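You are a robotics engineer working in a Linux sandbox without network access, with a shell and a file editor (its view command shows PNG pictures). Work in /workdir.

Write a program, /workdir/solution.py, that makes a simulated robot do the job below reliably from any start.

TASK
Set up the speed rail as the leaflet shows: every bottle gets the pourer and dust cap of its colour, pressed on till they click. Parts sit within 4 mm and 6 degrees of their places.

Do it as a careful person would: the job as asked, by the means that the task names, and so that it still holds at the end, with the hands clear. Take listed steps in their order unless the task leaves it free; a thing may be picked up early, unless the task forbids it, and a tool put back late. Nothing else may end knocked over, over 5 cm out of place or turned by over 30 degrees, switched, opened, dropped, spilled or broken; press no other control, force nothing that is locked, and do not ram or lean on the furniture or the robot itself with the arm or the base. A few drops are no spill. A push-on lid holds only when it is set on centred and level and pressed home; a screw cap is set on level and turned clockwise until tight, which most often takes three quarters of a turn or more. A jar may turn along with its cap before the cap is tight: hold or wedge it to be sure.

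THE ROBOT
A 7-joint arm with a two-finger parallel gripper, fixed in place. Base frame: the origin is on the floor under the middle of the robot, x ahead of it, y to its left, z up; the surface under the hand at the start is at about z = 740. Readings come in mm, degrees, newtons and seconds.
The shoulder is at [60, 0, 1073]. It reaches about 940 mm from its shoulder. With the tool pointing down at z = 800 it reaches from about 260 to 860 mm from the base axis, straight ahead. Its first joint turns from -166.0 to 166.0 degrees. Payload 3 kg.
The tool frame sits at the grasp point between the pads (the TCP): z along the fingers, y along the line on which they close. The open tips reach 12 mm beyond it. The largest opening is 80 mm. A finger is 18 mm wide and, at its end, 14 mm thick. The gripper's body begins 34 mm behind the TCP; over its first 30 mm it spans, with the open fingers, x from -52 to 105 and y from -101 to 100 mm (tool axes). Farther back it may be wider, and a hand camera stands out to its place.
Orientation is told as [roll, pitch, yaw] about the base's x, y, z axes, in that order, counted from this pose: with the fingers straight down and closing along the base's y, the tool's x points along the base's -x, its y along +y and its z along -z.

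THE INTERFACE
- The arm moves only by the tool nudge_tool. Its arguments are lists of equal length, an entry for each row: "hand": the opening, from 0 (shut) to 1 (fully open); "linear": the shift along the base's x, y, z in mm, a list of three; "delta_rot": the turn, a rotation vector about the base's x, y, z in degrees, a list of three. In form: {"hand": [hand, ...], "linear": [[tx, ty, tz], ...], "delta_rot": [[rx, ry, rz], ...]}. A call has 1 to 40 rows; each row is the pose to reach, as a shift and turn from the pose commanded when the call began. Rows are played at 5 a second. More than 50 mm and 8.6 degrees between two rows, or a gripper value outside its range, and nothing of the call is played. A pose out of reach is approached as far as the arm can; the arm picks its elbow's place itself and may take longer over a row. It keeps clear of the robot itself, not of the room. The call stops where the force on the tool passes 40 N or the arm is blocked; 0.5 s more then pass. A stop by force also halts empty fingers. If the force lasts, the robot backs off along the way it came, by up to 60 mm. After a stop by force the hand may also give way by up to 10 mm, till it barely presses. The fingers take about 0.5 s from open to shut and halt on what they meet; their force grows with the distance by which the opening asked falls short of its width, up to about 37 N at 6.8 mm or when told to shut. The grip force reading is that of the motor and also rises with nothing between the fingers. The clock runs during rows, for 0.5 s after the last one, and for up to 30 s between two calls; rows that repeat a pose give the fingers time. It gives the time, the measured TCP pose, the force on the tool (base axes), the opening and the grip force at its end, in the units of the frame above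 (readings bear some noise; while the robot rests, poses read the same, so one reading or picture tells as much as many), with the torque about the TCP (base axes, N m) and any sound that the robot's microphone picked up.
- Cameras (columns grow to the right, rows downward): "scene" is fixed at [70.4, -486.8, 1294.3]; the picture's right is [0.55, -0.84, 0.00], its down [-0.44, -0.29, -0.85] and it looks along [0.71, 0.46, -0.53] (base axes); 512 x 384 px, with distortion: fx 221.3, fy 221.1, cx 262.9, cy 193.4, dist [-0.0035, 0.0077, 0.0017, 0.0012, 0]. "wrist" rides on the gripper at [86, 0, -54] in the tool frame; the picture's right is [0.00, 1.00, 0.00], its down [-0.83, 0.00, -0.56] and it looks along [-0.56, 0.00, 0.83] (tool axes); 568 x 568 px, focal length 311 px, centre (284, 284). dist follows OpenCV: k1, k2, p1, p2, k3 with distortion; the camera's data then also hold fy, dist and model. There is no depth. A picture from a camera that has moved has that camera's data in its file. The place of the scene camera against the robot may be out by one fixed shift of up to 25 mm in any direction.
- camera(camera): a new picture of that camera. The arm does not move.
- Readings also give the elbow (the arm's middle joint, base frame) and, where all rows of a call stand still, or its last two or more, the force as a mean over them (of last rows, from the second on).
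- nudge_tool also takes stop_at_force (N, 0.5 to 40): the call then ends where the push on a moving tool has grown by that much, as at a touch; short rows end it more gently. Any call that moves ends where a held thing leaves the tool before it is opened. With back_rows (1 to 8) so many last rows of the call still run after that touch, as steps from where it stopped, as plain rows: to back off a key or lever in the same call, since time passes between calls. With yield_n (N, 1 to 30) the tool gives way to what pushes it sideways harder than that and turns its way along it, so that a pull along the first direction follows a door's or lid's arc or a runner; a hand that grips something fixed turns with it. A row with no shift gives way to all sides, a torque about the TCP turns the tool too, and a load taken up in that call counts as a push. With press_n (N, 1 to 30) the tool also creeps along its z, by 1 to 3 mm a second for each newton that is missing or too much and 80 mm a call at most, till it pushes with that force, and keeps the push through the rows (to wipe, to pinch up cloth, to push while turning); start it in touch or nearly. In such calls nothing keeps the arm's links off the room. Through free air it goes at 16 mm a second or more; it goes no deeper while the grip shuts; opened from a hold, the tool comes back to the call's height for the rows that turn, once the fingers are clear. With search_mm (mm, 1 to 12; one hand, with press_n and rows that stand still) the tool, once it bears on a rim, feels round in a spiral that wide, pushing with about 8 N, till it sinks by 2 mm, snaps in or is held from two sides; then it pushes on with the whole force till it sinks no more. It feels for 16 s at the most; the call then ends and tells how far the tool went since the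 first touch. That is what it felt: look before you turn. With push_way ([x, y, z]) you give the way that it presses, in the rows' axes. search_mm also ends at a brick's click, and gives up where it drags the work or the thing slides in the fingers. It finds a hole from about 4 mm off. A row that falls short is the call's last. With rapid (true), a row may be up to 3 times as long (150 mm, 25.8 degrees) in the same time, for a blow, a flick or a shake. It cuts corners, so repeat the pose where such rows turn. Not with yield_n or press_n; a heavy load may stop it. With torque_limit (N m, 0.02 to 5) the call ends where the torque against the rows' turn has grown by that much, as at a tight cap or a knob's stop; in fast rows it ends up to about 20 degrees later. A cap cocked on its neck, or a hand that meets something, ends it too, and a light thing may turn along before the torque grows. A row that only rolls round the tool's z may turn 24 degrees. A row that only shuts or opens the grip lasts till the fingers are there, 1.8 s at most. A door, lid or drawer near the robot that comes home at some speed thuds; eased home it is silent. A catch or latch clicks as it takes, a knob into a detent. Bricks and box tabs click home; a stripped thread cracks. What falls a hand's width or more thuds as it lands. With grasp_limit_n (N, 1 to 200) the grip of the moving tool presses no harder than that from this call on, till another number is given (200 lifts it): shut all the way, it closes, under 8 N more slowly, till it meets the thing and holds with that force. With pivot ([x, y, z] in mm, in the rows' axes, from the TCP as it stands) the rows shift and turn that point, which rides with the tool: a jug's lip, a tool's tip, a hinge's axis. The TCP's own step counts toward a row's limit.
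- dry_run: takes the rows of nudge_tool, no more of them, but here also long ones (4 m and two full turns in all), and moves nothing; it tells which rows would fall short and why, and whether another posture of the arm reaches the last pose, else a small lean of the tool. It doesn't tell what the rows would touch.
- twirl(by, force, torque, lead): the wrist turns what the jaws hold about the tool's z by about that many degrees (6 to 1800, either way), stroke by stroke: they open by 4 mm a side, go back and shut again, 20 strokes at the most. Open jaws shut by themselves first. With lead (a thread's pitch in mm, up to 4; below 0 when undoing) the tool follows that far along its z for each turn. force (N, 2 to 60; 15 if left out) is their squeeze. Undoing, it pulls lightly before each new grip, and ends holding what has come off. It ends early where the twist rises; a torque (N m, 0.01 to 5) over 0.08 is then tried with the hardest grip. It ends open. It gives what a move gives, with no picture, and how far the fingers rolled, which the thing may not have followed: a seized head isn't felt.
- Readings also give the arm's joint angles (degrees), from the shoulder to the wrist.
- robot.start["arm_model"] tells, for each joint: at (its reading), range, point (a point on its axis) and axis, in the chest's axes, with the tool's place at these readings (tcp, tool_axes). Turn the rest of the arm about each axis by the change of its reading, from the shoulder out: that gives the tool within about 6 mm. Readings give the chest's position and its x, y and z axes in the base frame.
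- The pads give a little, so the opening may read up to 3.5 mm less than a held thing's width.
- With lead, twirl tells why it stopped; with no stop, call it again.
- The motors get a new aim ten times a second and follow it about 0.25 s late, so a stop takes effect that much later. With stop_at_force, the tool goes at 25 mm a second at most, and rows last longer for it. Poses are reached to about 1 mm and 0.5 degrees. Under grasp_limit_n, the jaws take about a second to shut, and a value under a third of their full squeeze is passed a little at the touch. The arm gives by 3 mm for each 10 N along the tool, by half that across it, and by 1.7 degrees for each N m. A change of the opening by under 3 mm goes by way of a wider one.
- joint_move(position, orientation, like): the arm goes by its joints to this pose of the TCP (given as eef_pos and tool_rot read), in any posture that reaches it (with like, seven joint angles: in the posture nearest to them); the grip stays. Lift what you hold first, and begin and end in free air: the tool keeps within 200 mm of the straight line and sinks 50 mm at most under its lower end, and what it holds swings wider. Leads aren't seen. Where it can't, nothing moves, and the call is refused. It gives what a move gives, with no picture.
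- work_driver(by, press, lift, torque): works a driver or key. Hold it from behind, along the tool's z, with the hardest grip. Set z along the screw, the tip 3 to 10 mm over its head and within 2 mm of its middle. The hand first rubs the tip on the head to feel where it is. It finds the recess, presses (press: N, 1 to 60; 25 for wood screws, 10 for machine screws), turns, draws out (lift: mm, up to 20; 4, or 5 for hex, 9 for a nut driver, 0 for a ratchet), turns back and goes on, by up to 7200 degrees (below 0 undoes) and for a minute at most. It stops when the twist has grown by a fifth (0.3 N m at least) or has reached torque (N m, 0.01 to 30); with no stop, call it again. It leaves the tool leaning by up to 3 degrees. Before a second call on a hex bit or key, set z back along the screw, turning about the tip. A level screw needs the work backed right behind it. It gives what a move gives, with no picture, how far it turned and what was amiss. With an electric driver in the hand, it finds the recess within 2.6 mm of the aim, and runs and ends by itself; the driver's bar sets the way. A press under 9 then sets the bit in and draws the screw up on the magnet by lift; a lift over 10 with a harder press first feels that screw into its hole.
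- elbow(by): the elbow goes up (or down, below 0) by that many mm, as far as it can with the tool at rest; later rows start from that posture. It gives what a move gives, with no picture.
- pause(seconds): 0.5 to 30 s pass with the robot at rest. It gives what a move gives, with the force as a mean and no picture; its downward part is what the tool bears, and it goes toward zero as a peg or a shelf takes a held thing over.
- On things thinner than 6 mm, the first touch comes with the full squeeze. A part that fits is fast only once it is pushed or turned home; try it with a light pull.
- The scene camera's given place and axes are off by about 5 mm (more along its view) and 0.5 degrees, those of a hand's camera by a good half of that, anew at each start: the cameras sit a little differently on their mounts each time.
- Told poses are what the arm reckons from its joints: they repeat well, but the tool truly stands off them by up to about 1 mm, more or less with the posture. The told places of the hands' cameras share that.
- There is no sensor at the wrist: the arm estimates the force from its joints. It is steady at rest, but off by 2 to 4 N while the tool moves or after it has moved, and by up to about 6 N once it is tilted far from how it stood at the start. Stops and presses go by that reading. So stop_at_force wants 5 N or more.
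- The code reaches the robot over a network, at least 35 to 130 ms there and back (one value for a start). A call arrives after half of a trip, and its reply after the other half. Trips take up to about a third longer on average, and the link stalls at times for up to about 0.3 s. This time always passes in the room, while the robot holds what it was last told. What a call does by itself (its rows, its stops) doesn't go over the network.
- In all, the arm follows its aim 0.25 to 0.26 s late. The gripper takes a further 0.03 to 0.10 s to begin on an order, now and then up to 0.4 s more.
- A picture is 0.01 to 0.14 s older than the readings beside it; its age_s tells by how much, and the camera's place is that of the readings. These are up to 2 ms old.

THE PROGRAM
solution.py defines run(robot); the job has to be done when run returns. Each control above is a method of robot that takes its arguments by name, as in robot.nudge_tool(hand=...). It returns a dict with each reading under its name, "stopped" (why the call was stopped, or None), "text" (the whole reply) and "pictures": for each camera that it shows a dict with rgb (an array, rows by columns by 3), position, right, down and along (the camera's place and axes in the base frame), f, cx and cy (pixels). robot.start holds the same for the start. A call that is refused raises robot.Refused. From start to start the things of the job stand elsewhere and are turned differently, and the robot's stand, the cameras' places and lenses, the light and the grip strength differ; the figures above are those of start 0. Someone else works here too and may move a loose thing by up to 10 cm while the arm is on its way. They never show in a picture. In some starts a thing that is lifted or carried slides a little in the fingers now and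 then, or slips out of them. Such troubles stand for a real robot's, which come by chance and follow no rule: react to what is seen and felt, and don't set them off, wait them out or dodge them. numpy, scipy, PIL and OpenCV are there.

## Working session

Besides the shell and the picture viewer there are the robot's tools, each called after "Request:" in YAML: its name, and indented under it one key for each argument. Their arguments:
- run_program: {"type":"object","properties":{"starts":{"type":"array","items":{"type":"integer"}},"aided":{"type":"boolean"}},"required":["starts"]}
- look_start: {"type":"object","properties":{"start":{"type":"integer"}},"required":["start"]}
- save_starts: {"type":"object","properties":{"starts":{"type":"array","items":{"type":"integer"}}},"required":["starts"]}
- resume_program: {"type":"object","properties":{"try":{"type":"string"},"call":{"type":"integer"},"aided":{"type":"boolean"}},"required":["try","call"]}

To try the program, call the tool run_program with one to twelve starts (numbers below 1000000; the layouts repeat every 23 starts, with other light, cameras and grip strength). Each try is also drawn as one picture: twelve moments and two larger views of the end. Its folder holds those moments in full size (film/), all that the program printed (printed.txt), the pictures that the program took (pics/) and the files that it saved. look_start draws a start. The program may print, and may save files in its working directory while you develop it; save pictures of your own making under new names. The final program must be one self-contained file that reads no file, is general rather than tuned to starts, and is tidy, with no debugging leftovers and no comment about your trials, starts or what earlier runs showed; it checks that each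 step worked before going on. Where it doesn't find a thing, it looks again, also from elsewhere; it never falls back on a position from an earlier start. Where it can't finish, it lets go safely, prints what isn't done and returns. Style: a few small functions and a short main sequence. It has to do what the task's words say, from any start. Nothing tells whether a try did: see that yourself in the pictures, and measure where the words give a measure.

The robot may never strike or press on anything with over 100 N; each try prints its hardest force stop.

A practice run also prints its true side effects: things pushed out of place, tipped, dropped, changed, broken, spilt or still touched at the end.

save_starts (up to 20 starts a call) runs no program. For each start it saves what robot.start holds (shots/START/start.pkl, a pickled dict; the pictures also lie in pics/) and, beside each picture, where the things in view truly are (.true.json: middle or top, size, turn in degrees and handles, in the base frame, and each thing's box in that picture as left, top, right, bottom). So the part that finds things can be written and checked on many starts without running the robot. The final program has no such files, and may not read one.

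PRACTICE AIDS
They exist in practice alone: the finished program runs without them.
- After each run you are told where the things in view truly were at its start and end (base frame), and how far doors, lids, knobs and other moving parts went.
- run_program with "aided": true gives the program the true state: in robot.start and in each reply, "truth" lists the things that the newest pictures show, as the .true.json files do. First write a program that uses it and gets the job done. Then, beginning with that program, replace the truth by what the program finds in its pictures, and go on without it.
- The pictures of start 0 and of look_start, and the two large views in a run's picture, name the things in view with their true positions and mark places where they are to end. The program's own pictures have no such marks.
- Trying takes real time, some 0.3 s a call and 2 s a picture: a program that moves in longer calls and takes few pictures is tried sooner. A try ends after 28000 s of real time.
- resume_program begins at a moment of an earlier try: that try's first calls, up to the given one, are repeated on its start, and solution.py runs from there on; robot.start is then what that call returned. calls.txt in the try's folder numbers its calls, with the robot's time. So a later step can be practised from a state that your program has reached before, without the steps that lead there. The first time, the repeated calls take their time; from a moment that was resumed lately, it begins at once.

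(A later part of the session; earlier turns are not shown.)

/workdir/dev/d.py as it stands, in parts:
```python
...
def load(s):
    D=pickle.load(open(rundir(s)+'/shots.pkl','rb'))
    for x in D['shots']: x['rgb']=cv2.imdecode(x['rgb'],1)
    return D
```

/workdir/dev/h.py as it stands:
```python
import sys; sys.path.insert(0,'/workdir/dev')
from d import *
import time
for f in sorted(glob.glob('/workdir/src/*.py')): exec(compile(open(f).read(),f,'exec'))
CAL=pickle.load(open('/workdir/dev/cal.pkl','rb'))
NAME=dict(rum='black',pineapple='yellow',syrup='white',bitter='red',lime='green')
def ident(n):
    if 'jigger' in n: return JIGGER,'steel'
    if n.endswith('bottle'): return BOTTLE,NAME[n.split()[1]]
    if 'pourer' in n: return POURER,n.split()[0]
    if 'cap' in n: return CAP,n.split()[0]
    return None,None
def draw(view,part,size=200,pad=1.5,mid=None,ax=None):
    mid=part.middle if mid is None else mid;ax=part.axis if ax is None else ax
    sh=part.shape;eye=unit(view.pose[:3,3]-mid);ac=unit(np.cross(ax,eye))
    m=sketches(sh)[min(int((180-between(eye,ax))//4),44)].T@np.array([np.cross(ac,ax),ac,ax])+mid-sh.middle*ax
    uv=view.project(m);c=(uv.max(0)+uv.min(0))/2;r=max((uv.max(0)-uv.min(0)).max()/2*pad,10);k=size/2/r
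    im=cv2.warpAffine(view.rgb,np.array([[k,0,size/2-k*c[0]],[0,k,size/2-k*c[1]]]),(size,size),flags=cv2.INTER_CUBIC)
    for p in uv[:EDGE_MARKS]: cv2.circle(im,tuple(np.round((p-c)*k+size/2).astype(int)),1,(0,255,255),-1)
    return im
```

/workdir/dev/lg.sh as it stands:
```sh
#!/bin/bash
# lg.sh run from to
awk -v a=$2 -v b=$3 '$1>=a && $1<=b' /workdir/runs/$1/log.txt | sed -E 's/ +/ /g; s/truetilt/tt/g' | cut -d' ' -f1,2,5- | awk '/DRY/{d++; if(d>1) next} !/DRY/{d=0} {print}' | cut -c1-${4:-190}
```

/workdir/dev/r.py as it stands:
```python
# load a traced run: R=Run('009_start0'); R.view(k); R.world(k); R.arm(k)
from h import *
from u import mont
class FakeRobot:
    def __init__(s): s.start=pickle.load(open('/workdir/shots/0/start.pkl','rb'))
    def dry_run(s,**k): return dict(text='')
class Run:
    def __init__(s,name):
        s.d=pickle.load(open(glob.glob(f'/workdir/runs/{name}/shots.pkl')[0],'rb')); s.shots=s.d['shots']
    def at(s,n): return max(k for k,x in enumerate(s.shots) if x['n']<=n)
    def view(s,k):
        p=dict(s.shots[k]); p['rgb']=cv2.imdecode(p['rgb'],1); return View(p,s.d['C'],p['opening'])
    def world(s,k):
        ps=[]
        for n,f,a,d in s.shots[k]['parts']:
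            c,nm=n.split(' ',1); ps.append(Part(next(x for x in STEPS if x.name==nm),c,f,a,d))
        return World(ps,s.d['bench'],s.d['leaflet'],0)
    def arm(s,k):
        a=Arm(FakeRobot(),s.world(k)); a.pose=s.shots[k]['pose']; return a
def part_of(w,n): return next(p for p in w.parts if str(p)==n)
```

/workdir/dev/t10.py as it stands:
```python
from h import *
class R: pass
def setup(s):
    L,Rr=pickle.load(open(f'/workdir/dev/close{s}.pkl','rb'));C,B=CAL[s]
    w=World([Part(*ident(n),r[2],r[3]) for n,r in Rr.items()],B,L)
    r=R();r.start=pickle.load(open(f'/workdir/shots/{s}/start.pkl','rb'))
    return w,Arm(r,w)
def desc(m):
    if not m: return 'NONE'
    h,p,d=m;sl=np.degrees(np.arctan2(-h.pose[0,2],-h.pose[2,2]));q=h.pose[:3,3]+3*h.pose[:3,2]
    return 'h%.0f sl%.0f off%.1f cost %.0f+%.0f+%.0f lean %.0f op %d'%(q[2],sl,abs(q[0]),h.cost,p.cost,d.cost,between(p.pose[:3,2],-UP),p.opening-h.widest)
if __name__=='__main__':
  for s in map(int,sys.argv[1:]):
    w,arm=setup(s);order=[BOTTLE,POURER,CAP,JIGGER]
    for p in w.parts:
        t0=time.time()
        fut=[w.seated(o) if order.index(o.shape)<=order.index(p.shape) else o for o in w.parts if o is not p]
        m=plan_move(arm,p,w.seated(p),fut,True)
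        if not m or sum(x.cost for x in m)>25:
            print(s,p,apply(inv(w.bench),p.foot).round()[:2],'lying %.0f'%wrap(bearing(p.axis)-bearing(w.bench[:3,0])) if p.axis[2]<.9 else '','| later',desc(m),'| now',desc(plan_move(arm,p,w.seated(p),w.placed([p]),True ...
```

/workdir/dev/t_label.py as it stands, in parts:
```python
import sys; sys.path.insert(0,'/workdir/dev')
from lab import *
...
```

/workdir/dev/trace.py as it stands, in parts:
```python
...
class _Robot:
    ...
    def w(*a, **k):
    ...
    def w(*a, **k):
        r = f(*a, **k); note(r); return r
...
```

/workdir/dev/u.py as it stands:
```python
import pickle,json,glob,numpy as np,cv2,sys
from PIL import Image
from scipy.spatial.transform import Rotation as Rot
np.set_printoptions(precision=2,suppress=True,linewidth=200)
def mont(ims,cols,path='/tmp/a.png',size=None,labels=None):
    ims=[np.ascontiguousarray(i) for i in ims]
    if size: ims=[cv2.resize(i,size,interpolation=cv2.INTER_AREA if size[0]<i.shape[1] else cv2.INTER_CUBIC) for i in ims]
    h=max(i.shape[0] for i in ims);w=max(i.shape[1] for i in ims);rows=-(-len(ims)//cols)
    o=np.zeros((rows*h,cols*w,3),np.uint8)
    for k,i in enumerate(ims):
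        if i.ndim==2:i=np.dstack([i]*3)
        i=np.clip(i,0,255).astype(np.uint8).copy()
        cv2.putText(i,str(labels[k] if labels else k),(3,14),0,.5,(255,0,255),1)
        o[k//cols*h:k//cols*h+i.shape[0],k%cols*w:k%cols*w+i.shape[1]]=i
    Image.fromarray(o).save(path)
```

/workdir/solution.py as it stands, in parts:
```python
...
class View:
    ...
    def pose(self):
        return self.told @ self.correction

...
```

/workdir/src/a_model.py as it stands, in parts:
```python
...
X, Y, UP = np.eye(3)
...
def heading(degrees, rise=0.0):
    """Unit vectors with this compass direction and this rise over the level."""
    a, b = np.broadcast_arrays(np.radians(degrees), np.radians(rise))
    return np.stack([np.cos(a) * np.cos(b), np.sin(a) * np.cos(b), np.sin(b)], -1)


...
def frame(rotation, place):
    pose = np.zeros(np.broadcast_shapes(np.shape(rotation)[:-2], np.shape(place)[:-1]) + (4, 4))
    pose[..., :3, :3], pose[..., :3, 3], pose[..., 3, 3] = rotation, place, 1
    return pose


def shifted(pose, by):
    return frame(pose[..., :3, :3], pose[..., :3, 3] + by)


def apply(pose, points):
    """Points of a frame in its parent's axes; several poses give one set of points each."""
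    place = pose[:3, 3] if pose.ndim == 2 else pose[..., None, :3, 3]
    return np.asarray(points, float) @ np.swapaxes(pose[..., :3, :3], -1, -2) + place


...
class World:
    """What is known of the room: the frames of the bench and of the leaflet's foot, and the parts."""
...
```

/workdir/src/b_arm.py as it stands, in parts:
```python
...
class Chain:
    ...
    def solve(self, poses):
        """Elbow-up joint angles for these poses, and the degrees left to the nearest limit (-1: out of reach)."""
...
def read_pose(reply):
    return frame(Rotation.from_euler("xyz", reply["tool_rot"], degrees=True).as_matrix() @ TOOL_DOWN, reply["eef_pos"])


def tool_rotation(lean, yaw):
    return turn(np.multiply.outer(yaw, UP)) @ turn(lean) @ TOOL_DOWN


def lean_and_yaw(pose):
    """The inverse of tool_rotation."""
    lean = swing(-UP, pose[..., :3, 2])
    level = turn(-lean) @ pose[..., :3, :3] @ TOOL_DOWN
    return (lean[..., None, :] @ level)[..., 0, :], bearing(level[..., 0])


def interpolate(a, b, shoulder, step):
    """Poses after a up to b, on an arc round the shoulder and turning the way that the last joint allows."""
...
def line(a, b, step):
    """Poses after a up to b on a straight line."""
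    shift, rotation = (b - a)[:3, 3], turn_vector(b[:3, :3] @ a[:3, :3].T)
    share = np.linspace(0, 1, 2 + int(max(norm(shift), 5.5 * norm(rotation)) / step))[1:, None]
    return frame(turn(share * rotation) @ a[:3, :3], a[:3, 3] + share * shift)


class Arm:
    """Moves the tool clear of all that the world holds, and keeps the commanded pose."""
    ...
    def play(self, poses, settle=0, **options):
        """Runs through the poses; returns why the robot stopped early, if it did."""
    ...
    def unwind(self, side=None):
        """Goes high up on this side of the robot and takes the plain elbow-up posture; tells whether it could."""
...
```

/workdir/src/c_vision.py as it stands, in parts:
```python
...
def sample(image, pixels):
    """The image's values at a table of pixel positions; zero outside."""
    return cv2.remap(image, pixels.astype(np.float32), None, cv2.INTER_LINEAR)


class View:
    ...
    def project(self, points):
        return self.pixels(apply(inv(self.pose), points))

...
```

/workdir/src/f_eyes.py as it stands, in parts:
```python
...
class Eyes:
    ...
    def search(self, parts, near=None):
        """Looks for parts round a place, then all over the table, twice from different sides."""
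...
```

```bash
cd /workdir && sed -i 's/for n,r in Rr.items()\],B,L)/for n,r in Rr.items()],B,L,0)/' dev/t10.py; dev/lg.sh 010_start0 560 600; echo ...;  dev/lg.sh 010_start0 700 725; echo ...; dev/lg.sh 010_start0 815 900; echo; echo START4; dev/lg.sh 010_start4 235 304
```

```text
 564 take = w 26.3 of 26.5 F 36.6 q [ 40 42 -58 110 45 54 -17]
 567 lower = 0.0 F [-3.9, 4.3, 1.4]
 579 check_seat = green bottle True 0.63 [ 3.5 -112.7 758. ] tilt 0.0 ERR [-1.3 0.4 0.5] tt 0 yaw -55.0
 579 label_bearing = 245
 579 carry_out black pourer -> SEAT h28 sl-0 off0.0 cost 0+4+1 lean 1 op 46
 583 confirm = True 0.71 [ 0. -0. 0.]
 585 take = w 28.8 of 29.6 F 37.0 q [ 37 27 -36 145 51 19 -45]
 587 fit_in_hand = 0.68 shift [-2.4 0.1 -0.2] swing -0.9 | prior 0.9 ERR [-0.6 -0.3 -0.8] tt 0 yaw 171.0 | fit 0.6 ERR [ 1.2 -0.2 -0.7] tt 0 yaw 171.0
 590 fit_in_hand = 0.73 shift [-1.3 0.2 -1. ] swing -0.5 | prior 0.0 ERR [-0.6 -0.5 -1. ] tt 1 yaw -174.0 | fit 0.5 ERR [ 0.4 -0.1 0. ] tt 1 yaw -174.0
 591 > nudge_tool {'stop_at_force': 14} snap F [-2.5, 1.8, 11.1] w 28.8 at [663.9, 156.3, 912.5] 
 591 lower = -6.0 F [-2.5, 1.8, 11.1]
...
 703 check_seat = green pourer True 0.75 [ 3.8 -112.5 882. ] tilt 0.0 ERR [-1. 0.6 0. ] tt 0 yaw -35.0
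 703 carry_out black dust cap -> SEAT h24 sl-10 off0.0 cost 0+13+3 lean 10 op 34
 707 confirm = True 0.66 [-0.3 -0.1 0. ]
 709 take = w 17.6 of 18.0 F 37.0 q [ 12 30 2 132 -14 8 20]
 711 fit_in_hand = 0.53 shift [ 1.2 0.3 -2.5] swing -0.9 | prior 0.0 ERR [-0.2 0.6 -0.5] tt 0 yaw 148.0 | fit 0.9 ERR [-2. 0.7 1.7] tt 0 yaw 148.0
 714 fit_in_hand = 0.81 shift [-1.2 -0.1 1.3] swing -0.1 | prior 0.0 ERR [-3.4 -0.1 2.5] tt 1 yaw 155.0 | fit 0.1 ERR [-2.1 0.2 1.4] tt 1 yaw 155.0
 715 > nudge_tool {'stop_at_force': 14} STOP stopped in row 16: the force on the tool changed by as much as was asked; the commanded pose now lies on the r snap F [-1.3, 2.8, 2.2] w 17.6 at 
 715 lower = 3.8 F [-1.3, 2.8, 2.2]
...
 823 check_seat = green dust cap True 0.67 [ 3.9 -111.7 913.9] tilt 1.5 ERR [-0.6 1. -0.6] tt 0 yaw 47.0
 823 carry_out steel jigger -> SEAT h68 sl-50 off0.0 cost 0+24+22 lean 38 op 56
 828 confirm = True 0.47 [ 0.4 -1. 0. ]
 830 take = w 40.3 of 39.5 F 37.0 q [-112 56 47 126 -150 2 -113]
 832 fit_in_hand = 0.72 shift [1.4 0.5 0.1] swing 0.3 | prior 87.8 ERR [-1.3 -0. -1. ] tt 88 yaw -93.0 | fit 88.0 ERR [-0.1 -0.6 -0.4] tt 88 yaw -93.0
 833 DRY row 30: joint 2, 7 at its end (1 is at the shoulder); short by 4.0 mm [-115. 49. 50. 130. -139. -0. -119.]
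 833 EXC carry Trouble('no free way for the arm')
 834 put_away 
 835 DRY row 36: joint 5, 7 at its end (1 is at the shoulder); short by 2.0 mm [-115. 40. 51. 132. -135. -6. -117.]
 851 lower = -45.3 F [-0.3, 0.4, 0.8]
 854 > pause {'seconds': 3} None F [-1.4, 2.6, 0.5] w 52.2 at [367.8, -334.3, 807.6] 
 864 measure = steel jigger True 0.61 [-363.1 -319.6 758.1] tilt 88.0 ERR [-0.7 0.7 -0.5] tt 88 yaw 99.0
 864 carry_out steel jigger -> SEAT h68 sl-50 off0.0 cost 0+18+22 lean 38 op 56
 868 confirm = True 0.44 [-0.1 -0.4 0. ]
 870 take = w 40.0 of 39.5 F 36.7 q [-84 46 47 123 -62 76 -2]
 872 fit_in_hand = 0.72 shift [ 0.5 -0.3 0.1] swing 0.1 | prior 88.0 ERR [0.3 0.7 0.5] tt 88 yaw 100.0 | fit 88.0 ERR [-0.2 0.4 0.7] tt 88 yaw 100.0
 876 fit_in_hand = 0.69 shift [ 0.5 -0.2 0.4] swing -0.2 | prior 0.0 ERR [-1. 0.1 -0.5] tt 1 yaw 145.0 | fit 0.2 ERR [-0.9 -0.2 -1.2] tt 1 yaw 145.0
 877 lower = -1.0 F [-2.8, 2.6, 3.0]
 889 check_seat = steel jigger True 0.58 [ 3.7 -179.8 758. ] tilt 0.0 ERR [-1.1 0.3 0.5] tt 0 yaw 145.0
 893 > joint_move {} None F [-1.5, 2.3, -0.8] w 79.9 at [471.9, -123.9, 1130.0] 
 893 END []

START4
 242 measure = red bottle True 0.65 [ 28.3 355.4 750. ] tilt 0.0 ERR [-1. -0.3 0.5] tt 0 yaw 19.0
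 242 carry_out yellow dust cap -> [-320. -120. 740.] tilt 0.0 h24 sl40 off0.0 cost 0+37+18 lean 40 op 34
 247 confirm = True 0.85 [0.1 0.4 0. ]
 248 > nudge_tool {'stop_at_force': 10} None F [2.4, -1.3, -0.6] w 34.1 at [792.4, -462.4, 776.4] 
 248 EXC take Trouble('the way down to the yellow dust cap is blocked')
 250 > pause {'seconds': 3} None F [1.4, -0.8, -1.0] w 34.1 at [792.7, -462.6, 821.6] 
 262 measure = yellow dust cap True 0.80 [ 135.5 -243.8 740.9] tilt 1.6 ERR [-0.2 0.9 0.4] tt 0 yaw 21.0
 262 carry_out yellow dust cap -> [-320. -120. 740.] tilt 0.0 h24 sl40 off3.0 cost 4+34+18 lean 39 op 34
 263 DRY row 28: joint 2, 7 at its end (1 is at the shoulder); short by 22.0 mm [-43. 65. 48. 57. -83. 76. -82.]
 268 > joint_move {} None F [-0.1, -0.7, -1.0] w 80.0 at [453.0, -175.0, 1129.6] 
 272 > nudge_tool {} None F [0.6, -1.7, -0.7] w 34.1 at [773.2, -451.4, 814.9] 
 272 EXC carry_out Trouble('out of reach')
 274 > pause {'seconds': 3} None F [1.2, -0.3, -0.3] w 34.1 at [773.3, -451.0, 860.1] 
 286 measure = yellow dust cap True 0.85 [ 135.7 -243.8 740.9] tilt 1.6 ERR [0.1 0.9 0.4] tt 0 yaw 21.0
 295 measure = white dust cap True 0.81 [ 20.1 -270.7 751.3] tilt 0.3 ERR [0.1 0.4 0.8] tt 0 yaw 24.0
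 295 carry_out yellow dust cap -> [-320. -120. 740.] tilt 0.0 h24 sl40 off3.0 cost 4+35+18 lean 39 op 34
 296 DRY row 19: joint 7 at its end (1 is at the shoulder); short by 2.0 mm and [-63. 79. 64. 42. -62. 82. 90.]
 300 > joint_move {} None F [-0.5, -0.9, -0.5] w 80.0 at [401.5, -261.0, 1130.1] 
 304 > nudge_tool {} None F [-0.7, -1.0, 0.5] w 34.1 at [772.3, -451.5, 815.4] 
 304 EXC carry_out Trouble('out of reach')
```

```bash
cd /workdir && dev/lg.sh 010_start7 890 1000 | grep -v "DRY"; echo ...; dev/lg.sh 010_start7 1380 1575 | grep -v "DRY\|fit_in\|confirm\|joint_move"
```

```text
 892 measure = white dust cap True 0.52 [ 2.7 31.1 915.2] tilt 0.7 ERR [-0.7 -0.3 0.7] tt 0 yaw 158.0
 892 carry_out white dust cap -> SEAT h24 sl-0 off0.0 cost 0+1+1 lean 1 op 34
 896 confirm = True 0.46 [-0.4 -0.2 0. ]
 898 take = w 17.2 of 18.0 F 35.4 q [-22 21 10 110 -5 50 -2]
 899 EXC carry_out Trouble('the white dust cap slipped from the fingers')
 900 > nudge_tool {} STOP stopped in row 1: the held thing left the tool; the commanded pose is now the measured one None F [-1.3, 1.5, -1.1] w 0.0 at [662.7, -139.0, 986.4] 
 901 > pause {'seconds': 3} None F [-1.1, 1.4, -0.4] w 0.0 at [662.8, -139.0, 986.7] 
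 911 measure = white dust cap True 0.51 [ 3.8 31.2 915.3] tilt 1.2 ERR [-0.5 -0.2 0.8] tt 0 yaw 149.0
 911 carry_out white dust cap -> SEAT h24 sl-0 off0.0 cost 0+1+1 lean 1 op 34
 915 confirm = True 0.45 [-0.1 -0.1 0. ]
 917 take = w 16.5 of 18.0 F 36.0 q [-21 21 9 110 -5 51 -2]
 919 fit_in_hand = 0.50 shift [ 1.1 0. -0.2] swing -1.5 | prior 1.2 ERR [-0.5 -0.2 0.8] tt 0 yaw 150.0 | fit 0.4 ERR [-2. 0.1 1.1] tt 0 yaw 150.0
 922 fit_in_hand = 0.32 shift [-0.4 0.1 2.1] swing -0.5 | prior 0.0 ERR [-0.5 -0.2 0.5] tt 1 yaw 127.0 | fit 0.5 ERR [-0.2 -0.3 -1.6] tt 1 yaw 127.0
 923 lower = 2.9 F [-1.5, 1.5, -2.6]
 924 > nudge_tool {'press_n': 16, 'search_mm': 5, 'push_way': [0, 0, -1]} None F [-4.7, -0.3, 3.6] w 16.5 at [666.6, -135.3, 942.7] t: 1313.6
 924 EXC press_on Trouble('the white dust cap did not click')
 925 put_away 
 926 lower = -23.8 F [-1.8, 0.1, -4.7]
 929 > pause {'seconds': 3} None F [-1.3, 1.7, -1.7] w 28.7 at [666.9, -134.8, 1008.6] 
 939 measure = white dust cap False 0.31 [ 8. 35.5 936.9] tilt 0.3 ERR [ 3.3 5.2 22.4] tt 0 yaw 128.0
 939 search ['white dust cap']
 951 find_parts = ['white dust cap']
1000 1435 row 17: joint 7 at its end (1 is at the shoulder); short by 0.0 mm and [ -51. 56. 29. 46. -25. 82. -116.]
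...
1384 2008 row 28: joint 7 at its end (1 is at the shoulder); short by 0.0 mm and [ -37. 52. -3. 49. 2. 78. -125.]
1385 2008 row 29: joint 7 at its end (1 is at the shoulder); short by 0.0 mm and [ -37. 52. -3. 49. 2. 78. -125.]
1386 2008 row 32: joint 7 at its end (1 is at the shoulder); short by 2.0 mm and [ -37. 52. -3. 49. 2. 78. -125.]
1387 2008 row 17: joint 7 at its end (1 is at the shoulder); short by 0.0 mm and [ -37. 52. -3. 49. 2. 78. -125.]
1388 2008 row 17: joint 7 at its end (1 is at the shoulder); short by 0.0 mm and [ -37. 52. -3. 49. 2. 78. -125.]
1389 2008 row 18: joint 7 at its end (1 is at the shoulder); short by 1.0 mm and [ -37. 52. -3. 49. 2. 78. -125.]
1390 2008 row 19: joint 2, 7 at its end (1 is at the shoulder); short by 2.0 mm [ -37. 52. -3. 49. 2. 78. -125.]
1391 2008 row 19: joint 2, 7 at its end (1 is at the shoulder); short by 1.0 mm [ -37. 52. -3. 49. 2. 78. -125.]
1392 2008 row 19: joint 2, 7 at its end (1 is at the shoulder); short by 2.0 mm [ -37. 52. -3. 49. 2. 78. -125.]
1393 2008 row 19: joint 2, 7 at its end (1 is at the shoulder); short by 1.0 mm [ -37. 52. -3. 49. 2. 78. -125.]
1394 2008 row 31: the arm is stretched; short by 3.0 mm and 149.0 degrees; anoth [ -37. 52. -3. 49. 2. 78. -125.]
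1395 2008 row 32: the arm is stretched; short by 3.0 mm and 161.0 degrees; anoth [ -37. 52. -3. 49. 2. 78. -125.]
1396 2008 row 18: joint 7 at its end (1 is at the shoulder); short by 0.0 mm and [ -37. 52. -3. 49. 2. 78. -125.]
1397 2008 row 18: joint 7 at its end (1 is at the shoulder); short by 1.0 mm and [ -37. 52. -3. 49. 2. 78. -125.]
1398 2008 row 18: joint 7 at its end (1 is at the shoulder); short by 0.0 mm and [ -37. 52. -3. 49. 2. 78. -125.]
1399 2008 row 19: joint 2, 7 at its end (1 is at the shoulder); short by 1.0 mm [ -37. 52. -3. 49. 2. 78. -125.]
1400 2008 row 19: joint 2, 7 at its end (1 is at the shoulder); short by 2.0 mm [ -37. 52. -3. 49. 2. 78. -125.]
1401 2008 row 19: joint 2, 7 at its end (1 is at the shoulder); short by 1.0 mm [ -37. 52. -3. 49. 2. 78. -125.]
1415 2044 = white dust cap False 0.31 [246.1 175.4 745.6] tilt 84.9 ERR [ 224.1 145.7 -184.8] tt 0 yaw 128.0
1458 2114 row 29: joint 7 at its end (1 is at the shoulder); short by 4.0 mm and [-12. 43. -20. 66. 15. 73. 74.]
1459 2114 row 30: joint 7 at its end (1 is at the shoulder); short by 3.0 mm and [-12. 43. -20. 66. 15. 73. 74.]
1460 2114 row 31: joint 7 at its end (1 is at the shoulder); short by 3.0 mm and [-12. 43. -20. 66. 15. 73. 74.]
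1461 2114 row 33: joint 7 at its end (1 is at the shoulder); short by 3.0 mm and [-12. 43. -20. 66. 15. 73. 74.]
1462 2114 row 33: joint 7 at its end (1 is at the shoulder); short by 2.0 mm and [-12. 43. -20. 66. 15. 73. 74.]
1463 2114 row 34: joint 7 at its end (1 is at the shoulder); short by 2.0 mm and [-12. 43. -20. 66. 15. 73. 74.]
1464 2114 row 18: joint 2, 7 at its end (1 is at the shoulder); short by 2.0 mm [-12. 43. -20. 66. 15. 73. 74.]
1465 2114 row 18: joint 2, 7 at its end (1 is at the shoulder); short by 3.0 mm [-12. 43. -20. 66. 15. 73. 74.]
1466 2114 row 18: joint 1, 2, 7 at its end (1 is at the shoulder); short by 2.0 [-12. 43. -20. 66. 15. 73. 74.]
1473 2126 row 21: joint 2, 7 at its end (1 is at the shoulder); short by 8.0 mm [-25. 58. -23. 48. 8. 64. 42.]
1474 2126 row 20: joint 2, 7 at its end (1 is at the shoulder); short by 8.0 mm [-25. 58. -23. 48. 8. 64. 42.]
1475 2126 row 21: joint 2, 7 at its end (1 is at the shoulder); short by 8.0 mm [-25. 58. -23. 48. 8. 64. 42.]
1476 2126 row 21: joint 2, 7 at its end (1 is at the shoulder); short by 7.0 mm [-25. 58. -23. 48. 8. 64. 42.]
1477 2126 row 19: joint 2, 7 at its end (1 is at the shoulder); short by 9.0 mm [-25. 58. -23. 48. 8. 64. 42.]
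1478 2126 row 19: joint 2, 7 at its end (1 is at the shoulder); short by 8.0 mm [-25. 58. -23. 48. 8. 64. 42.]
1479 2126 row 19: joint 2, 7 at its end (1 is at the shoulder); short by 8.0 mm [-25. 58. -23. 48. 8. 64. 42.]
1480 2126 row 19: joint 2, 7 at its end (1 is at the shoulder); short by 9.0 mm [-25. 58. -23. 48. 8. 64. 42.]
1481 2126 row 21: joint 2, 7 at its end (1 is at the shoulder); short by 8.0 mm [-25. 58. -23. 48. 8. 64. 42.]
1482 2126 row 21: joint 2, 7 at its end (1 is at the shoulder); short by 7.0 mm [-25. 58. -23. 48. 8. 64. 42.]
1483 2126 row 22: joint 2, 7 at its end (1 is at the shoulder); short by 9.0 mm [-25. 58. -23. 48. 8. 64. 42.]
1484 2126 row 22: joint 2, 7 at its end (1 is at the shoulder); short by 7.0 mm [-25. 58. -23. 48. 8. 64. 42.]
1485 2126 row 19: joint 2, 7 at its end (1 is at the shoulder); short by 7.0 mm [-25. 58. -23. 48. 8. 64. 42.]
1486 2126 row 19: joint 2, 7 at its end (1 is at the shoulder); short by 9.0 mm [-25. 58. -23. 48. 8. 64. 42.]
1487 2126 row 20: joint 2, 7 at its end (1 is at the shoulder); short by 7.0 mm [-25. 58. -23. 48. 8. 64. 42.]
1488 2126 row 21: joint 2, 7 at its end (1 is at the shoulder); short by 8.0 mm [-25. 58. -23. 48. 8. 64. 42.]
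1489 2126 row 21: joint 2, 7 at its end (1 is at the shoulder); short by 10.0 mm [-25. 58. -23. 48. 8. 64. 42.]
1490 2126 row 21: joint 2, 7 at its end (1 is at the shoulder); short by 9.0 mm [-25. 58. -23. 48. 8. 64. 42.]
1491 2126 row 21: joint 2, 7 at its end (1 is at the shoulder); short by 8.0 mm [-25. 58. -23. 48. 8. 64. 42.]
1492 2126 row 22: joint 2, 7 at its end (1 is at the shoulder); short by 8.0 mm [-25. 58. -23. 48. 8. 64. 42.]
1493 2126 row 19: joint 2, 7 at its end (1 is at the shoulder); short by 9.0 mm [-25. 58. -23. 48. 8. 64. 42.]
1494 2126 row 19: joint 2, 7 at its end (1 is at the shoulder); short by 9.0 mm [-25. 58. -23. 48. 8. 64. 42.]
1495 2126 row 20: joint 2, 7 at its end (1 is at the shoulder); short by 9.0 mm [-25. 58. -23. 48. 8. 64. 42.]
1496 2126 row 19: joint 2, 7 at its end (1 is at the shoulder); short by 8.0 mm [-25. 58. -23. 48. 8. 64. 42.]
1497 2126 row 20: joint 2, 7 at its end (1 is at the shoulder); short by 8.0 mm [-25. 58. -23. 48. 8. 64. 42.]
1498 2126 row 21: joint 2, 7 at its end (1 is at the shoulder); short by 8.0 mm [-25. 58. -23. 48. 8. 64. 42.]
1499 2126 row 21: joint 2, 7 at its end (1 is at the shoulder); short by 7.0 mm [-25. 58. -23. 48. 8. 64. 42.]
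1500 2126 row 21: joint 2, 7 at its end (1 is at the shoulder); short by 8.0 mm [-25. 58. -23. 48. 8. 64. 42.]
1501 2126 row 19: joint 2, 7 at its end (1 is at the shoulder); short by 8.0 mm [-25. 58. -23. 48. 8. 64. 42.]
1502 2126 row 19: joint 2, 7 at its end (1 is at the shoulder); short by 9.0 mm [-25. 58. -23. 48. 8. 64. 42.]
1503 2126 row 19: joint 2, 7 at its end (1 is at the shoulder); short by 9.0 mm [-25. 58. -23. 48. 8. 64. 42.]
1504 2126 row 19: joint 2, 7 at its end (1 is at the shoulder); short by 8.0 mm [-25. 58. -23. 48. 8. 64. 42.]
1505 2126 row 20: joint 2, 7 at its end (1 is at the shoulder); short by 8.0 mm [-25. 58. -23. 48. 8. 64. 42.]
1506 2126 row 21: joint 2, 7 at its end (1 is at the shoulder); short by 9.0 mm [-25. 58. -23. 48. 8. 64. 42.]
1507 2126 row 21: joint 2, 7 at its end (1 is at the shoulder); short by 9.0 mm [-25. 58. -23. 48. 8. 64. 42.]
1508 2126 row 21: joint 2, 7 at its end (1 is at the shoulder); short by 8.0 mm [-25. 58. -23. 48. 8. 64. 42.]
1509 2126 row 21: joint 2, 7 at its end (1 is at the shoulder); short by 7.0 mm [-25. 58. -23. 48. 8. 64. 42.]
1510 2126 row 19: joint 2, 7 at its end (1 is at the shoulder); short by 9.0 mm [-25. 58. -23. 48. 8. 64. 42.]
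1511 2126 row 19: joint 2, 7 at its end (1 is at the shoulder); short by 9.0 mm [-25. 58. -23. 48. 8. 64. 42.]
1512 2126 row 19: joint 2, 7 at its end (1 is at the shoulder); short by 8.0 mm [-25. 58. -23. 48. 8. 64. 42.]
1513 2126 row 20: joint 2, 7 at its end (1 is at the shoulder); short by 8.0 mm [-25. 58. -23. 48. 8. 64. 42.]
1520 2152 = white dust cap False 0.39 [275.8 175.9 747.3] tilt 97.3 ERR [ 253.9 145.2 -186.9] tt 0 yaw 128.0
1520 2152 red dust cap -> SEAT h24 sl-0 off0.0 cost 0+3+1 lean 1 op 34
1524 2162 = True 0.75 [ 0.5 -0.4 0. ]
1526 2167 = w 16.5 of 18.0 F 35.6 q [-16 24 -11 144 20 12 -30]
1528 2168 = 0.80 shift [-0.3 -0.4 -0.7] swing -2.0 | prior 0.6 ERR [-0.3 -0.7 -0.9] tt 0 yaw -98.0 | fit 2.6 ERR [-0.6 -1. -0.2] tt 0 yaw -98.0
1531 2174 = 0.79 shift [-0.7 -0.1 -0.6] swing -2.3 | prior 0.0 ERR [ 0.1 -0.6 -0.5] tt 0 yaw -98.0 | fit 2.3 ERR [ 0.1 -0.7 0. ] tt 0 yaw -98.0
1532 2178 nudge_tool {'stop_at_force': 14} STOP stopped in row 16: the force on the tool changed by as much as was asked; the commanded pose now lies on the r snap F [-2.0, 0.8, 1.3] w 17.5 
1532 2178 = 0.8 F [-2.0, 0.8, 1.3]
1544 2192 = red dust cap True 0.67 [ 4.6 -41.3 913.9] tilt 1.8 ERR [-0.6 -0.6 -0.6] tt 0 yaw -97.0
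1544 2192 green dust cap -> SEAT h24 sl-0 off0.0 cost 0+2+1 lean 0 op 34
1548 2198 = True 0.79 [ 0.1 -0.4 0. ]
1550 2202 = w 17.2 of 18.0 F 36.1 q [-20 24 -19 145 33 14 -32]
1552 2204 = 0.81 shift [ 0.9 -0.3 -0.9] swing 2.7 | prior 0.1 ERR [ 0.5 1.1 -0.9] tt 1 yaw -96.0 | fit 2.5 ERR [0.2 0.9 0. ] tt 1 yaw -96.0
1555 2211 = 0.80 shift [ 0.7 -0.3 -0.3] swing 5.6 | prior 0.0 ERR [-0. 1.4 -0.5] tt 0 yaw -88.0 | fit 5.6 ERR [ 0.7 0.6 -0.3] tt 0 yaw -88.0
1558 2213 = 0.75 shift [-0.2 0.3 0.3] swing 0.1 | prior 0.0 ERR [ 1. 0.4 -0.5] tt 6 yaw -88.0 | fit 0.1 ERR [ 1.3 0.5 -0.8] tt 6 yaw -88.0
1559 2217 nudge_tool {'stop_at_force': 14} snap F [0.0, 2.8, 11.8] w 16.8 at [662.8, -284.7, 940.5] 
1559 2217 = -6.0 F [0.0, 2.8, 11.8]
1571 2231 = green dust cap True 0.67 [ 5.1 -114.5 913.9] tilt 1.7 ERR [-0. -0.9 -0.6] tt 0 yaw -95.0
1571 2231 = NO PLAN steel jigger
```

```bash
cd /workdir && cat > dev/lg.py <<'EOF'
#!/usr/bin/env python
# lg.py run from to [exclude-regex] [width]
import sys,re
run,a,b=sys.argv[1],int(sys.argv[2]),int(sys.argv[3]);ex=sys.argv[4] if len(sys.argv)>4 else '^$';W=int(sys.argv[5]) if len(sys.argv)>5 else 170
out=[];dry=0
for l in open(f'/workdir/runs/{run}/log.txt'):
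    t=l.split()
    if not t or not t[0].isdigit() or not a<=int(t[0])<=b: continue
    if 'DRY' in l:
        dry+=1
        if dry>1: continue
    else: dry=0
    s=' '.join(t[:1]+t[3:]).replace('[ ','[').replace(' ]',']').replace('truetilt','tt').replace('stopped in row','row').replace('the force on the tool changed by as much as was asked; the commanded pose now lies on the r','force')
    if not re.search(ex,s): out.append(s[:W])
print('\n'.join(out[:45]));print('...%d more'%(len(out)-45) if len(out)>45 else '')
EOF
chmod +x dev/lg.py; rm dev/lg.sh; cat > dev/mv.py <<'EOF'
# mv.py run : true movements of things that were not in the hand
import sys; sys.path.insert(0,'/workdir/dev')
from r import *
for run in sys.argv[1:]:
    R=Run(run);last={};touched={}
    for x in R.shots:
        if x['held']: touched[x['held'][0]]=x['n']
        for t in x['truth'] or []:
            sh,c=ident(t['name'])
            if not sh: continue
            n=f'{c} {sh.name}'
            if n in last and norm(np.subtract(t['centre'],last[n][1]))>3.5 and touched.get(n,-1)<last[n][0]:
                print(run,n,'n',last[n][0],'-',x['n'],x['tag'],last[n][1],'->',t['centre'],'tilt',t['tilt'],'hand',x['pose'][:3,3].round())
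            last[n]=(x['n'],t['centre'])
EOF
python dev/mv.py 010_start0 010_start4 010_start7 | cut -c1-200 | head; dev/lg.py 010_start7 868 884; grep -n "^ *24[89]\b\|^ *272\b" runs/010_start4/calls.txt | cut -c1-400; python -c "
import pickle;print(pickle.load(open('shots/0/start.pkl','rb'))['arm_model']['range'])"
```

```text
010_start7 steel jigger n 302 - 324 confirm steel jigger [675.0, -597.0, 760.0] -> [737.0, -688.0, 760.0] tilt 88 hand [ 667. -608.  812.]
010_start7 white bottle n 915 - 919 carry  [664.0, -139.0, 830.0] -> [664.0, -138.0, 875.0] tilt 0 hand [ 664. -139.  987.]
010_start7 white pourer n 915 - 919 carry  [664.0, -139.0, 912.0] -> [664.0, -139.0, 957.0] tilt 0 hand [ 664. -139.  987.]
010_start7 white bottle n 922 - 933 measure white dust cap [665.0, -140.0, 873.0] -> [664.0, -140.0, 830.0] tilt 0 hand [ 720. -218. 1054.]
010_start7 white pourer n 922 - 933 measure white dust cap [664.0, -139.0, 955.0] -> [664.0, -140.0, 912.0] tilt 0 hand [ 720. -218. 1054.]
870 fit_in_hand = 0.50 shift [-0.3 0.3 -0.2] swing -3.2 | prior 0.0 ERR [-0.5 -0.2 -0.5] tt 0 yaw 158.0 | fit 3.2 ERR [-0.9 0.4 -0.3] tt 0 yaw 158.0
871 > nudge_tool {'stop_at_force': 14} STOP row 16: force snap F [-2.0, 1.0, 0.0] w 17.5 at [663.8, -139.0, 941.2]
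871 lower = 1.2 F [-2.0, 1.0, 0.0]
883 check_seat = white dust cap False 0.34 [3.3 31.4 913.] tilt 0.0 ERR [-0.3 -0.1 -1.5] tt 0 yaw 158.0

248:248 334.7 s nudge_tool
249:249 336.5 s nudge_tool
272:272 397.1 s nudge_tool
[[-164.0, 164.0], [-99.0, 99.0], [-164.0, 164.0], [6.0, 174.0], [-164.0, 164.0], [-33.0, 179.0], [-209.0, 119.0]]
```

```bash
cd /workdir && dev/lg.py 010_start7 295 365; cat > /tmp/t.py <<'EOF'
import sys; sys.path.insert(0,'/workdir/dev')
from r import *
R=Run('010_start7');ims=[]
for n in (324,360): ims.append(R.view(R.at(n)).rgb)
mont(ims,2)
EOF
python /tmp/t.py; python -c "
import pickle;s=pickle.load(open('shots/0/start.pkl','rb'));print(s['arm_model'])"
```

```text
302 measure = green dust cap True 0.87 [-289.9 -140.6 739.6] tilt 0.1 ERR [-0.5 -0.9 -0.9] tt 0 yaw -94.0
302 carry_out steel jigger -> [-239.3 204. 758.8] tilt 89.0 h54 sl120 off5.5 cost 11+38+16 lean 33 op 56
303 DRY row 18: the arm is stretched; short by 20.0 mm and 297.0 degrees; anot [-30. 7. -18. 148. 7. 27. 67.]
320 > joint_move {} None F [-0.8, 0.9, -0.4] w 79.9 at [375.6, -292.0, 1130.5]
324 confirm = False 0.06 [7.9 22.2 0.]
334 measure = steel jigger False 0.27 [14.9 -385.8 757.9] tilt 87.9 ERR [-62.9 90.3 -0.6] tt 88 yaw 53.0
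334 search ['steel jigger']
358 measure = steel jigger True 0.59 [46.4 -490.1 758.] tilt 87.1 ERR [-0.9 -0.7 0.1] tt 88 yaw 53.0
358 carry_out black bottle -> SEAT h131 sl-0 off0.0 cost 0+0+0 lean 0 op 43
362 confirm = True 0.68 [-0.2 0.6 0.]
364 take = w 25.7 of 26.5 F 35.9 q [-10 30 -41 117 29 42 -24]

{'at': [58.83, -49.57, -28.73, 153.15, -22.36, 73.94, 45.79], 'range': [[-164.0, 164.0], [-99.0, 99.0], [-164.0, 164.0], [6.0, 174.0], [-164.0, 164.0], [-33.0, 179.0], [-209.0, 119.0]], 'point': [[60.0, 0.0, 0.0], [60.0, 0.0, 0.0], [-64.5, -205.8, 204.9], [-6.3, -186.2, 260.0], [288.3, 71.4, 226.9], [288.3, 71.4, 226.9], [349.6, 134.5, 119.9]], 'axis': [[0.0, 0.0, 1.0], [-0.8556, 0.5176, 0.0], [-0.394, -0.6513, 0.6485], [-0.589, 0.7206, 0.3659], [0.6702, 0.6885, -0.2771], [-0.7165, 0.6976, 0.0004], [-0.0006, -0.0001, -1.0]], 'slides': [False, False, False, False, False, False, False], 'tcp': [349.6, 134.5, 19.9], 'tool_axes': [[-1.0, 0.0004, 0.0006], [0.0004, 1.0, -0.0001], [-0.0006, -0.0001, -1.0]]}
```

View /tmp/a.png

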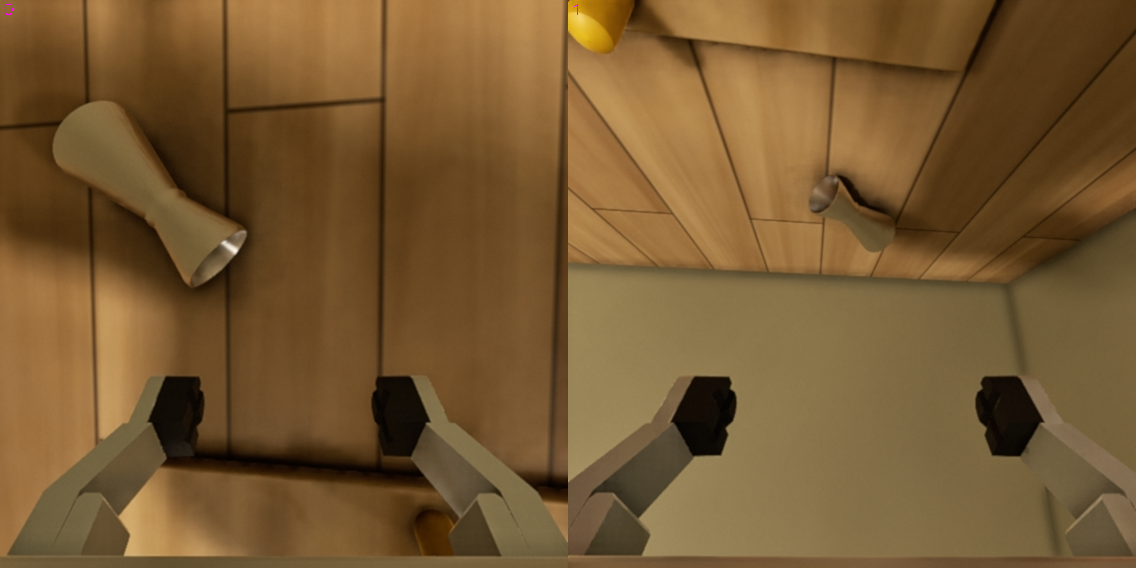

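```bash
cd /workdir && cat src/a_model.py src/b_arm.py > solution.py && cat >> solution.py <<'EOF'

def run(robot):
    np.set_printoptions(precision=1, suppress=True)
    s=robot.start; print(s['eef_pos'],s['tool_rot'],s['joint angles']); print(s['text'][:500])
    a=Arm(robot,World()); a.opening=34
    print('ik',a.chain.solve(a.pose[None]))
    r=robot.elbow(by=200); print(r['text'][:200].replace('\n',' '),r['joint angles'],r['eef_pos'],r['elbow'],r['t'])
    r=robot.elbow(by=200); print(r['text'][:200].replace('\n',' '),r['joint angles'],r['eef_pos'],r['elbow'],r['t'])
    a.play([a.pose]*10); print(a.reply['joint angles'])
    a.play(line(a.pose,shifted(a.pose,30*UP),3)); print(a.reply['joint angles'],a.reply['text'][:200])
EOF
```

```text
(no output)
```

Request:
resume_program:
  try: "010_start4"
  call: 248

```text
start 4: the program ran to its end; ended at 342 s after 4 calls; force stops 0; side effects: none; picture: runs/011_start4/film.png
truly, at the start (base frame, mm): small rum bottle middle [660.0, -629.0, 812.0], turned 2.0 degrees; small pineapple bottle middle [749.0, -183.0, 822.0], turned -107.0 degrees; small syrup bottle middle [549.0, -565.0, 822.0], turned -99.0 degrees; small bitter bottle middle [688.0, 136.0, 822.0], turned 19.0 degrees; small lime bottle middle [814.0, 78.0, 812.0], turned 136.0 degrees; short jigger middle [458.0, -412.0, 781.0], turned -119.0 degrees; black pourer middle [735.0, 35.0, 780.0], turned -33.0 degrees; black dust cap middle [471.0, -222.0, 758.0], turned -103.0 degrees; yellow pourer middle [566.0, 58.0, 780.0], turned -18.0 degrees; yellow dust cap middle [796.0, -464.0, 758.0], turned 21.0 degrees; white pourer middle [483.0, 89.0, 770.0], turned 42.0 degrees; white dust cap middle [680.0, -491.0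, 768.0], turned 24.0 degrees; red pourer middle [458.0, -311.0, 770.0], turned -155.0 degrees; red dust cap middle [515.0, -263.0, 768.0], turned -133.0 degrees; green pourer middle [438.0, -46.0, 770.0], turned -57.0 degrees; green dust cap middle [570.0, -117.0, 768.0], turned -53.0 degrees
truly, at the end (base frame, mm): small rum bottle middle [660.0, -629.0, 812.0], turned 2.0 degrees; small pineapple bottle middle [749.0, -183.0, 822.0], turned -107.0 degrees; small syrup bottle middle [549.0, -565.0, 822.0], turned -99.0 degrees; small bitter bottle middle [688.0, 136.0, 822.0], turned 19.0 degrees; small lime bottle middle [814.0, 78.0, 812.0], turned 136.0 degrees; short jigger middle [458.0, -412.0, 781.0], turned -119.0 degrees; black pourer middle [735.0, 35.0, 780.0], turned -33.0 degrees; yellow pourer middle [566.0, 58.0, 780.0], turned -18.0 degrees; yellow dust cap middle [796.0, -464.0, 758.0], turned 21.0 degrees; white pourer middle [483.0, 89.0, 770.0], turned 42.0 degrees; green pourer middle [438.0, -46.0, 770.0], turned -57.0 degrees; green dust cap middle [570.0, -117.0, 768.0], turned -53.0 degrees; leaflet middle [899.0, -225.0, 873.0], turned -91.0 degrees; speed rail middle [660.0, -220.0, 766.0], turned -90.0 degrees; bottle board middle [638.0, -220.0, 757.0], turned -90.0 degrees
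[792.4, -462.2, 776.7] [-0.9, 40.1, 179.1] [-62.6, 98.9, 72.7, 45.7, -64.6, 34.2, -208.6]
t: 334.7
eef_pos: [792.4, -462.2, 776.7]
tool_rot: [-0.9, 40.1, 179.1]
wrist_force: [2.4, -1.3, -0.6]
moment: [0.33, 0.0, 0.07]
grip_width: 34.1
finger_force: 0.0
joint angles: [-62.6, 98.9, 72.7, 45.7, -64.6, 34.2, -208.6]
elbow: [271.9, -237.9, 1000.0]
out of reach, approached as far as the arm can: row 8 (row 8: joint 2, 7 at its end (1 is at the shoulder); short by 6.0 mm and 0.0 degrees)
joints allow a turn about the tool's z of: [360.0, 0.0]
chest position: [0.0, -0.0, 1072.9]
chest axes: 
ik (array([[-32.2,  95.5,  -0.3,  32. ,   0.3,  87.3, -32.3]]), array([-1.]))
t: 335.6 eef_pos: [792.4, -462.2, 776.6] tool_rot: [-0.9, 40.1, 179.1] wrist_force: [2.0, -1.8, -0.6] moment: [0.34, 0.0, 0.06] grip_width: 34.1 finger_force: 0.1 joint angles: [-62.6, 98.9, 72.7, 45. [-62.6, 98.9, 72.7, 45.6, -64.6, 34.2, -208.7] [792.4, -462.2, 776.6] [272.0, -237.0, 1000.1] 335.6
t: 336.6 eef_pos: [792.5, -462.2, 776.7] tool_rot: [-0.9, 40.1, 179.2] wrist_force: [2.3, -1.6, -0.8] moment: [0.33, 0.0, 0.02] grip_width: 34.1 finger_force: 0.0 joint angles: [-62.6, 98.9, 72.7, 45. [-62.6, 98.9, 72.7, 45.6, -64.6, 34.2, -208.7] [792.5, -462.2, 776.7] [272.0, -237.0, 1000.1] 336.6
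[-62.6, 98.9, 72.7, 45.6, -64.6, 34.2, -208.7]
[-64.6, 93.7, 68.7, 50.7, -60.9, 33.5, -206.3] t: 342.0
eef_pos: [792.4, -462.4, 806.1]
tool_rot: [-0.9, 40.1, 179.1]
wrist_force: [1.0, -1.6, -2.4]
moment: [0.15, -0.17, 0.05]
grip_width: 34.1
finger_force: 0.0
joint angles: [-64.6, 93.7, 68.7, 5
```

```bash
cd /workdir && cat src/a_model.py src/b_arm.py > solution.py && cat >> solution.py <<'EOF'

def run(robot):
    np.set_printoptions(precision=0, suppress=True)
    a=Arm(robot,World()); a.unwind(0)
    q=lambda: np.array(a.reply['joint angles'])
    for lean,yaw,r,side,z in (((0,0,0),100,600,0,1080),((0,0,0),-90,600,20,1080),((0,0,0),60,400,-30,1060),((0,40,0),170,760,-30,1080),((0,0,0),0,420,10,1060),((40,0,0),0,500,0,1060),((0,-50,0),80,500,0,1060),((0,60,0),180,640,0,1080),((0,30,0),0,450,0,1060)):
        g=frame(tool_rotation(lean,yaw),np.array([60,0,z])+r*heading(side))
        st=a.play(interpolate(a.pose,g,a.chain.points[0],36),settle=2); q0=q();t=a.reply['t']
        a.reply=robot.elbow(by=300)
        print(st,q0,'->',q(),'ik',a.chain.solve(g[None])[0][0],'dt %.1f'%(a.reply['t']-t),'off %.1f'%norm(read_pose(a.reply)[:3,3]-a.pose[:3,3]))
EOF
```

```text
(no output)
```

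Request:
run_program:
  starts: [4]
  aided: true

```text
start 4: the program ran to its end; ended at 67 s after 20 calls; force stops 0; side effects: none; picture: runs/012_start4/film.png
truly, at the start (base frame, mm): small rum bottle middle [660.0, -629.0, 812.0], turned 2.0 degrees; small pineapple bottle middle [749.0, -183.0, 822.0], turned -107.0 degrees; small syrup bottle middle [549.0, -565.0, 822.0], turned -99.0 degrees; small bitter bottle middle [688.0, 136.0, 822.0], turned 19.0 degrees; small lime bottle middle [814.0, 78.0, 812.0], turned 136.0 degrees; short jigger middle [458.0, -412.0, 781.0], turned -119.0 degrees; black pourer middle [735.0, 35.0, 780.0], turned -33.0 degrees; black dust cap middle [471.0, -222.0, 758.0], turned -103.0 degrees; yellow pourer middle [566.0, 58.0, 780.0], turned -18.0 degrees; yellow dust cap middle [796.0, -464.0, 758.0], turned 21.0 degrees; white pourer middle [483.0, 89.0, 770.0], turned 42.0 degrees; white dust cap middle [680.0, -491.0, 768.0], turned 24.0 degrees; red pourer middle [458.0, -311.0, 770.0], turned -155.0 degrees; red dust cap middle [515.0, -263.0, 768.0], turned -133.0 degrees; green pourer middle [438.0, -46.0, 770.0], turned -57.0 degrees; green dust cap middle [570.0, -117.0, 768.0], turned -53.0 degrees
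truly, at the end (base frame, mm): small rum bottle middle [660.0, -629.0, 812.0], turned 2.0 degrees; small pineapple bottle middle [749.0, -183.0, 822.0], turned -107.0 degrees; small syrup bottle middle [549.0, -565.0, 822.0], turned -99.0 degrees; small bitter bottle middle [688.0, 136.0, 822.0], turned 19.0 degrees; small lime bottle middle [814.0, 78.0, 812.0], turned 136.0 degrees; short jigger middle [458.0, -412.0, 781.0], turned -119.0 degrees; black pourer middle [735.0, 35.0, 780.0], turned -33.0 degrees; black dust cap middle [471.0, -222.0, 758.0], turned -103.0 degrees; yellow pourer middle [566.0, 58.0, 780.0], turned -18.0 degrees; yellow dust cap middle [796.0, -464.0, 758.0], turned 21.0 degrees; white pourer middle [483.0, 89.0, 770.0], turned 42.0 degrees; white dust cap middle [680.0, -491.0, 768.0], turned 24.0 degrees; red pourer middle [458.0, -311.0, 770.0], turned -155.0 degrees; red dust cap middle [515.0, -263.0, 768.0], turned -133.0 degrees; green pourer middle [438.0, -46.0, 770.0], turned -57.0 degrees; green dust cap middle [570.0, -117.0, 768.0], turned -53.0 degrees
None [   4.    9.   -4.  106.    1.   65. -100.] -> [   4.    9.   -4.  106.    1.   65. -100.] ik [   0.    9.    0.  106.    0.   65. -100.] dt 0.9 off 0.6
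None [ 25.   9.  -5. 106.   1.  65. 110.] -> [ 25.   9.  -5. 106.   1.  65. 110.] ik [ 20.   9.  -0. 106.  -0.  65. 110.] dt 0.9 off 0.3
None [  9. -31. -36. 146. -21.  62. -73.] -> [-16. -26. -13. 146.  -6.  59. -85.] ik [-30. -25.  -0. 146.   0.  59. -90.] dt 1.5 off 0.5
None [ -60.   26.   33.  100.    6.   20. -209.] -> [ -60.   26.   33.  100.    6.   20. -209.] ik [-30.  23.   0.  99.  33.  24. 133.] dt 0.9 off 0.4
None [ -7. -22.  16. 143.   7.  59.   4.] -> [ -7. -22.  16. 143.   7.  59.   4.] ik [ 10. -21.   0. 143.  -0.  58.  10.] dt 0.9 off 0.6
None [ -9.  -2.  -4. 126.  41.  72. -32.] -> [ -9.  -2.  -4. 126.  41.  72. -32.] ik [-13.  -2.  -0. 126.  41.  72. -31.] dt 1.0 off 0.4
None [  -6.   -4.  -10.  130.   53.   71. -122.] -> [  -6.   -4.  -10.  130.   53.   71. -122.] ik [ -16.   -3.   -0.  130.   54.   71. -123.] dt 1.0 off 0.3
None [ -26.    9.   24.  111. -161.   -1.  -23.] -> [ -26.    9.   24.  111. -161.   -0.  -23.] ik [   0.    8.    0.  136.   -0.  -25. -180.] dt 0.9 off 0.2
None [ -6.   3.   6. 114.  -0.  93.   0.] -> [ -6.   3.   6. 114.  -0.  93.   0.] ik [  0.   3.  -0. 114.  -0.  93.   0.] dt 0.9 off 0.2
```

```bash
cd /workdir && cat > /tmp/t.py <<'EOF'
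import sys; sys.path.insert(0,'/workdir/dev')
from r import *
R=Run('010_start4');arm=R.arm(R.at(247));w=arm.world
print(arm.chain.solve(np.array([arm.pose,shifted(arm.pose,-45*UP)])), lean_and_yaw(arm.pose), apply(inv(w.bench),w.leaflet[:3,3]))
ims=[R.view(R.at(247)).rgb]
R=Run('010_start0');k=R.at(579);p=part_of(R.world(k+1),'green bottle')
band=p.foot+26*heading(np.arange(-150,150)+180)+np.arange(80,36,-.5)[:,None,None]*UP
ims.append(np.vstack([sample(v.rgb,v.project(band)) for v in map(R.view,(k-2,k-1,k))]))
mont(ims,2)
EOF
python /tmp/t.py
```

```text
(array([[-34.07,  71.99,   0.9 ,  51.52,  45.73,  29.73, 111.06],
       [-34.04,  80.12,   0.91,  43.22,  45.48,  29.88, 111.25]]), array([7.94, 7.75])) (array([-0.65, 40.27, -0.  ]), np.float64(179.78319865446895)) [142.82  -6.03 740.  ]
```

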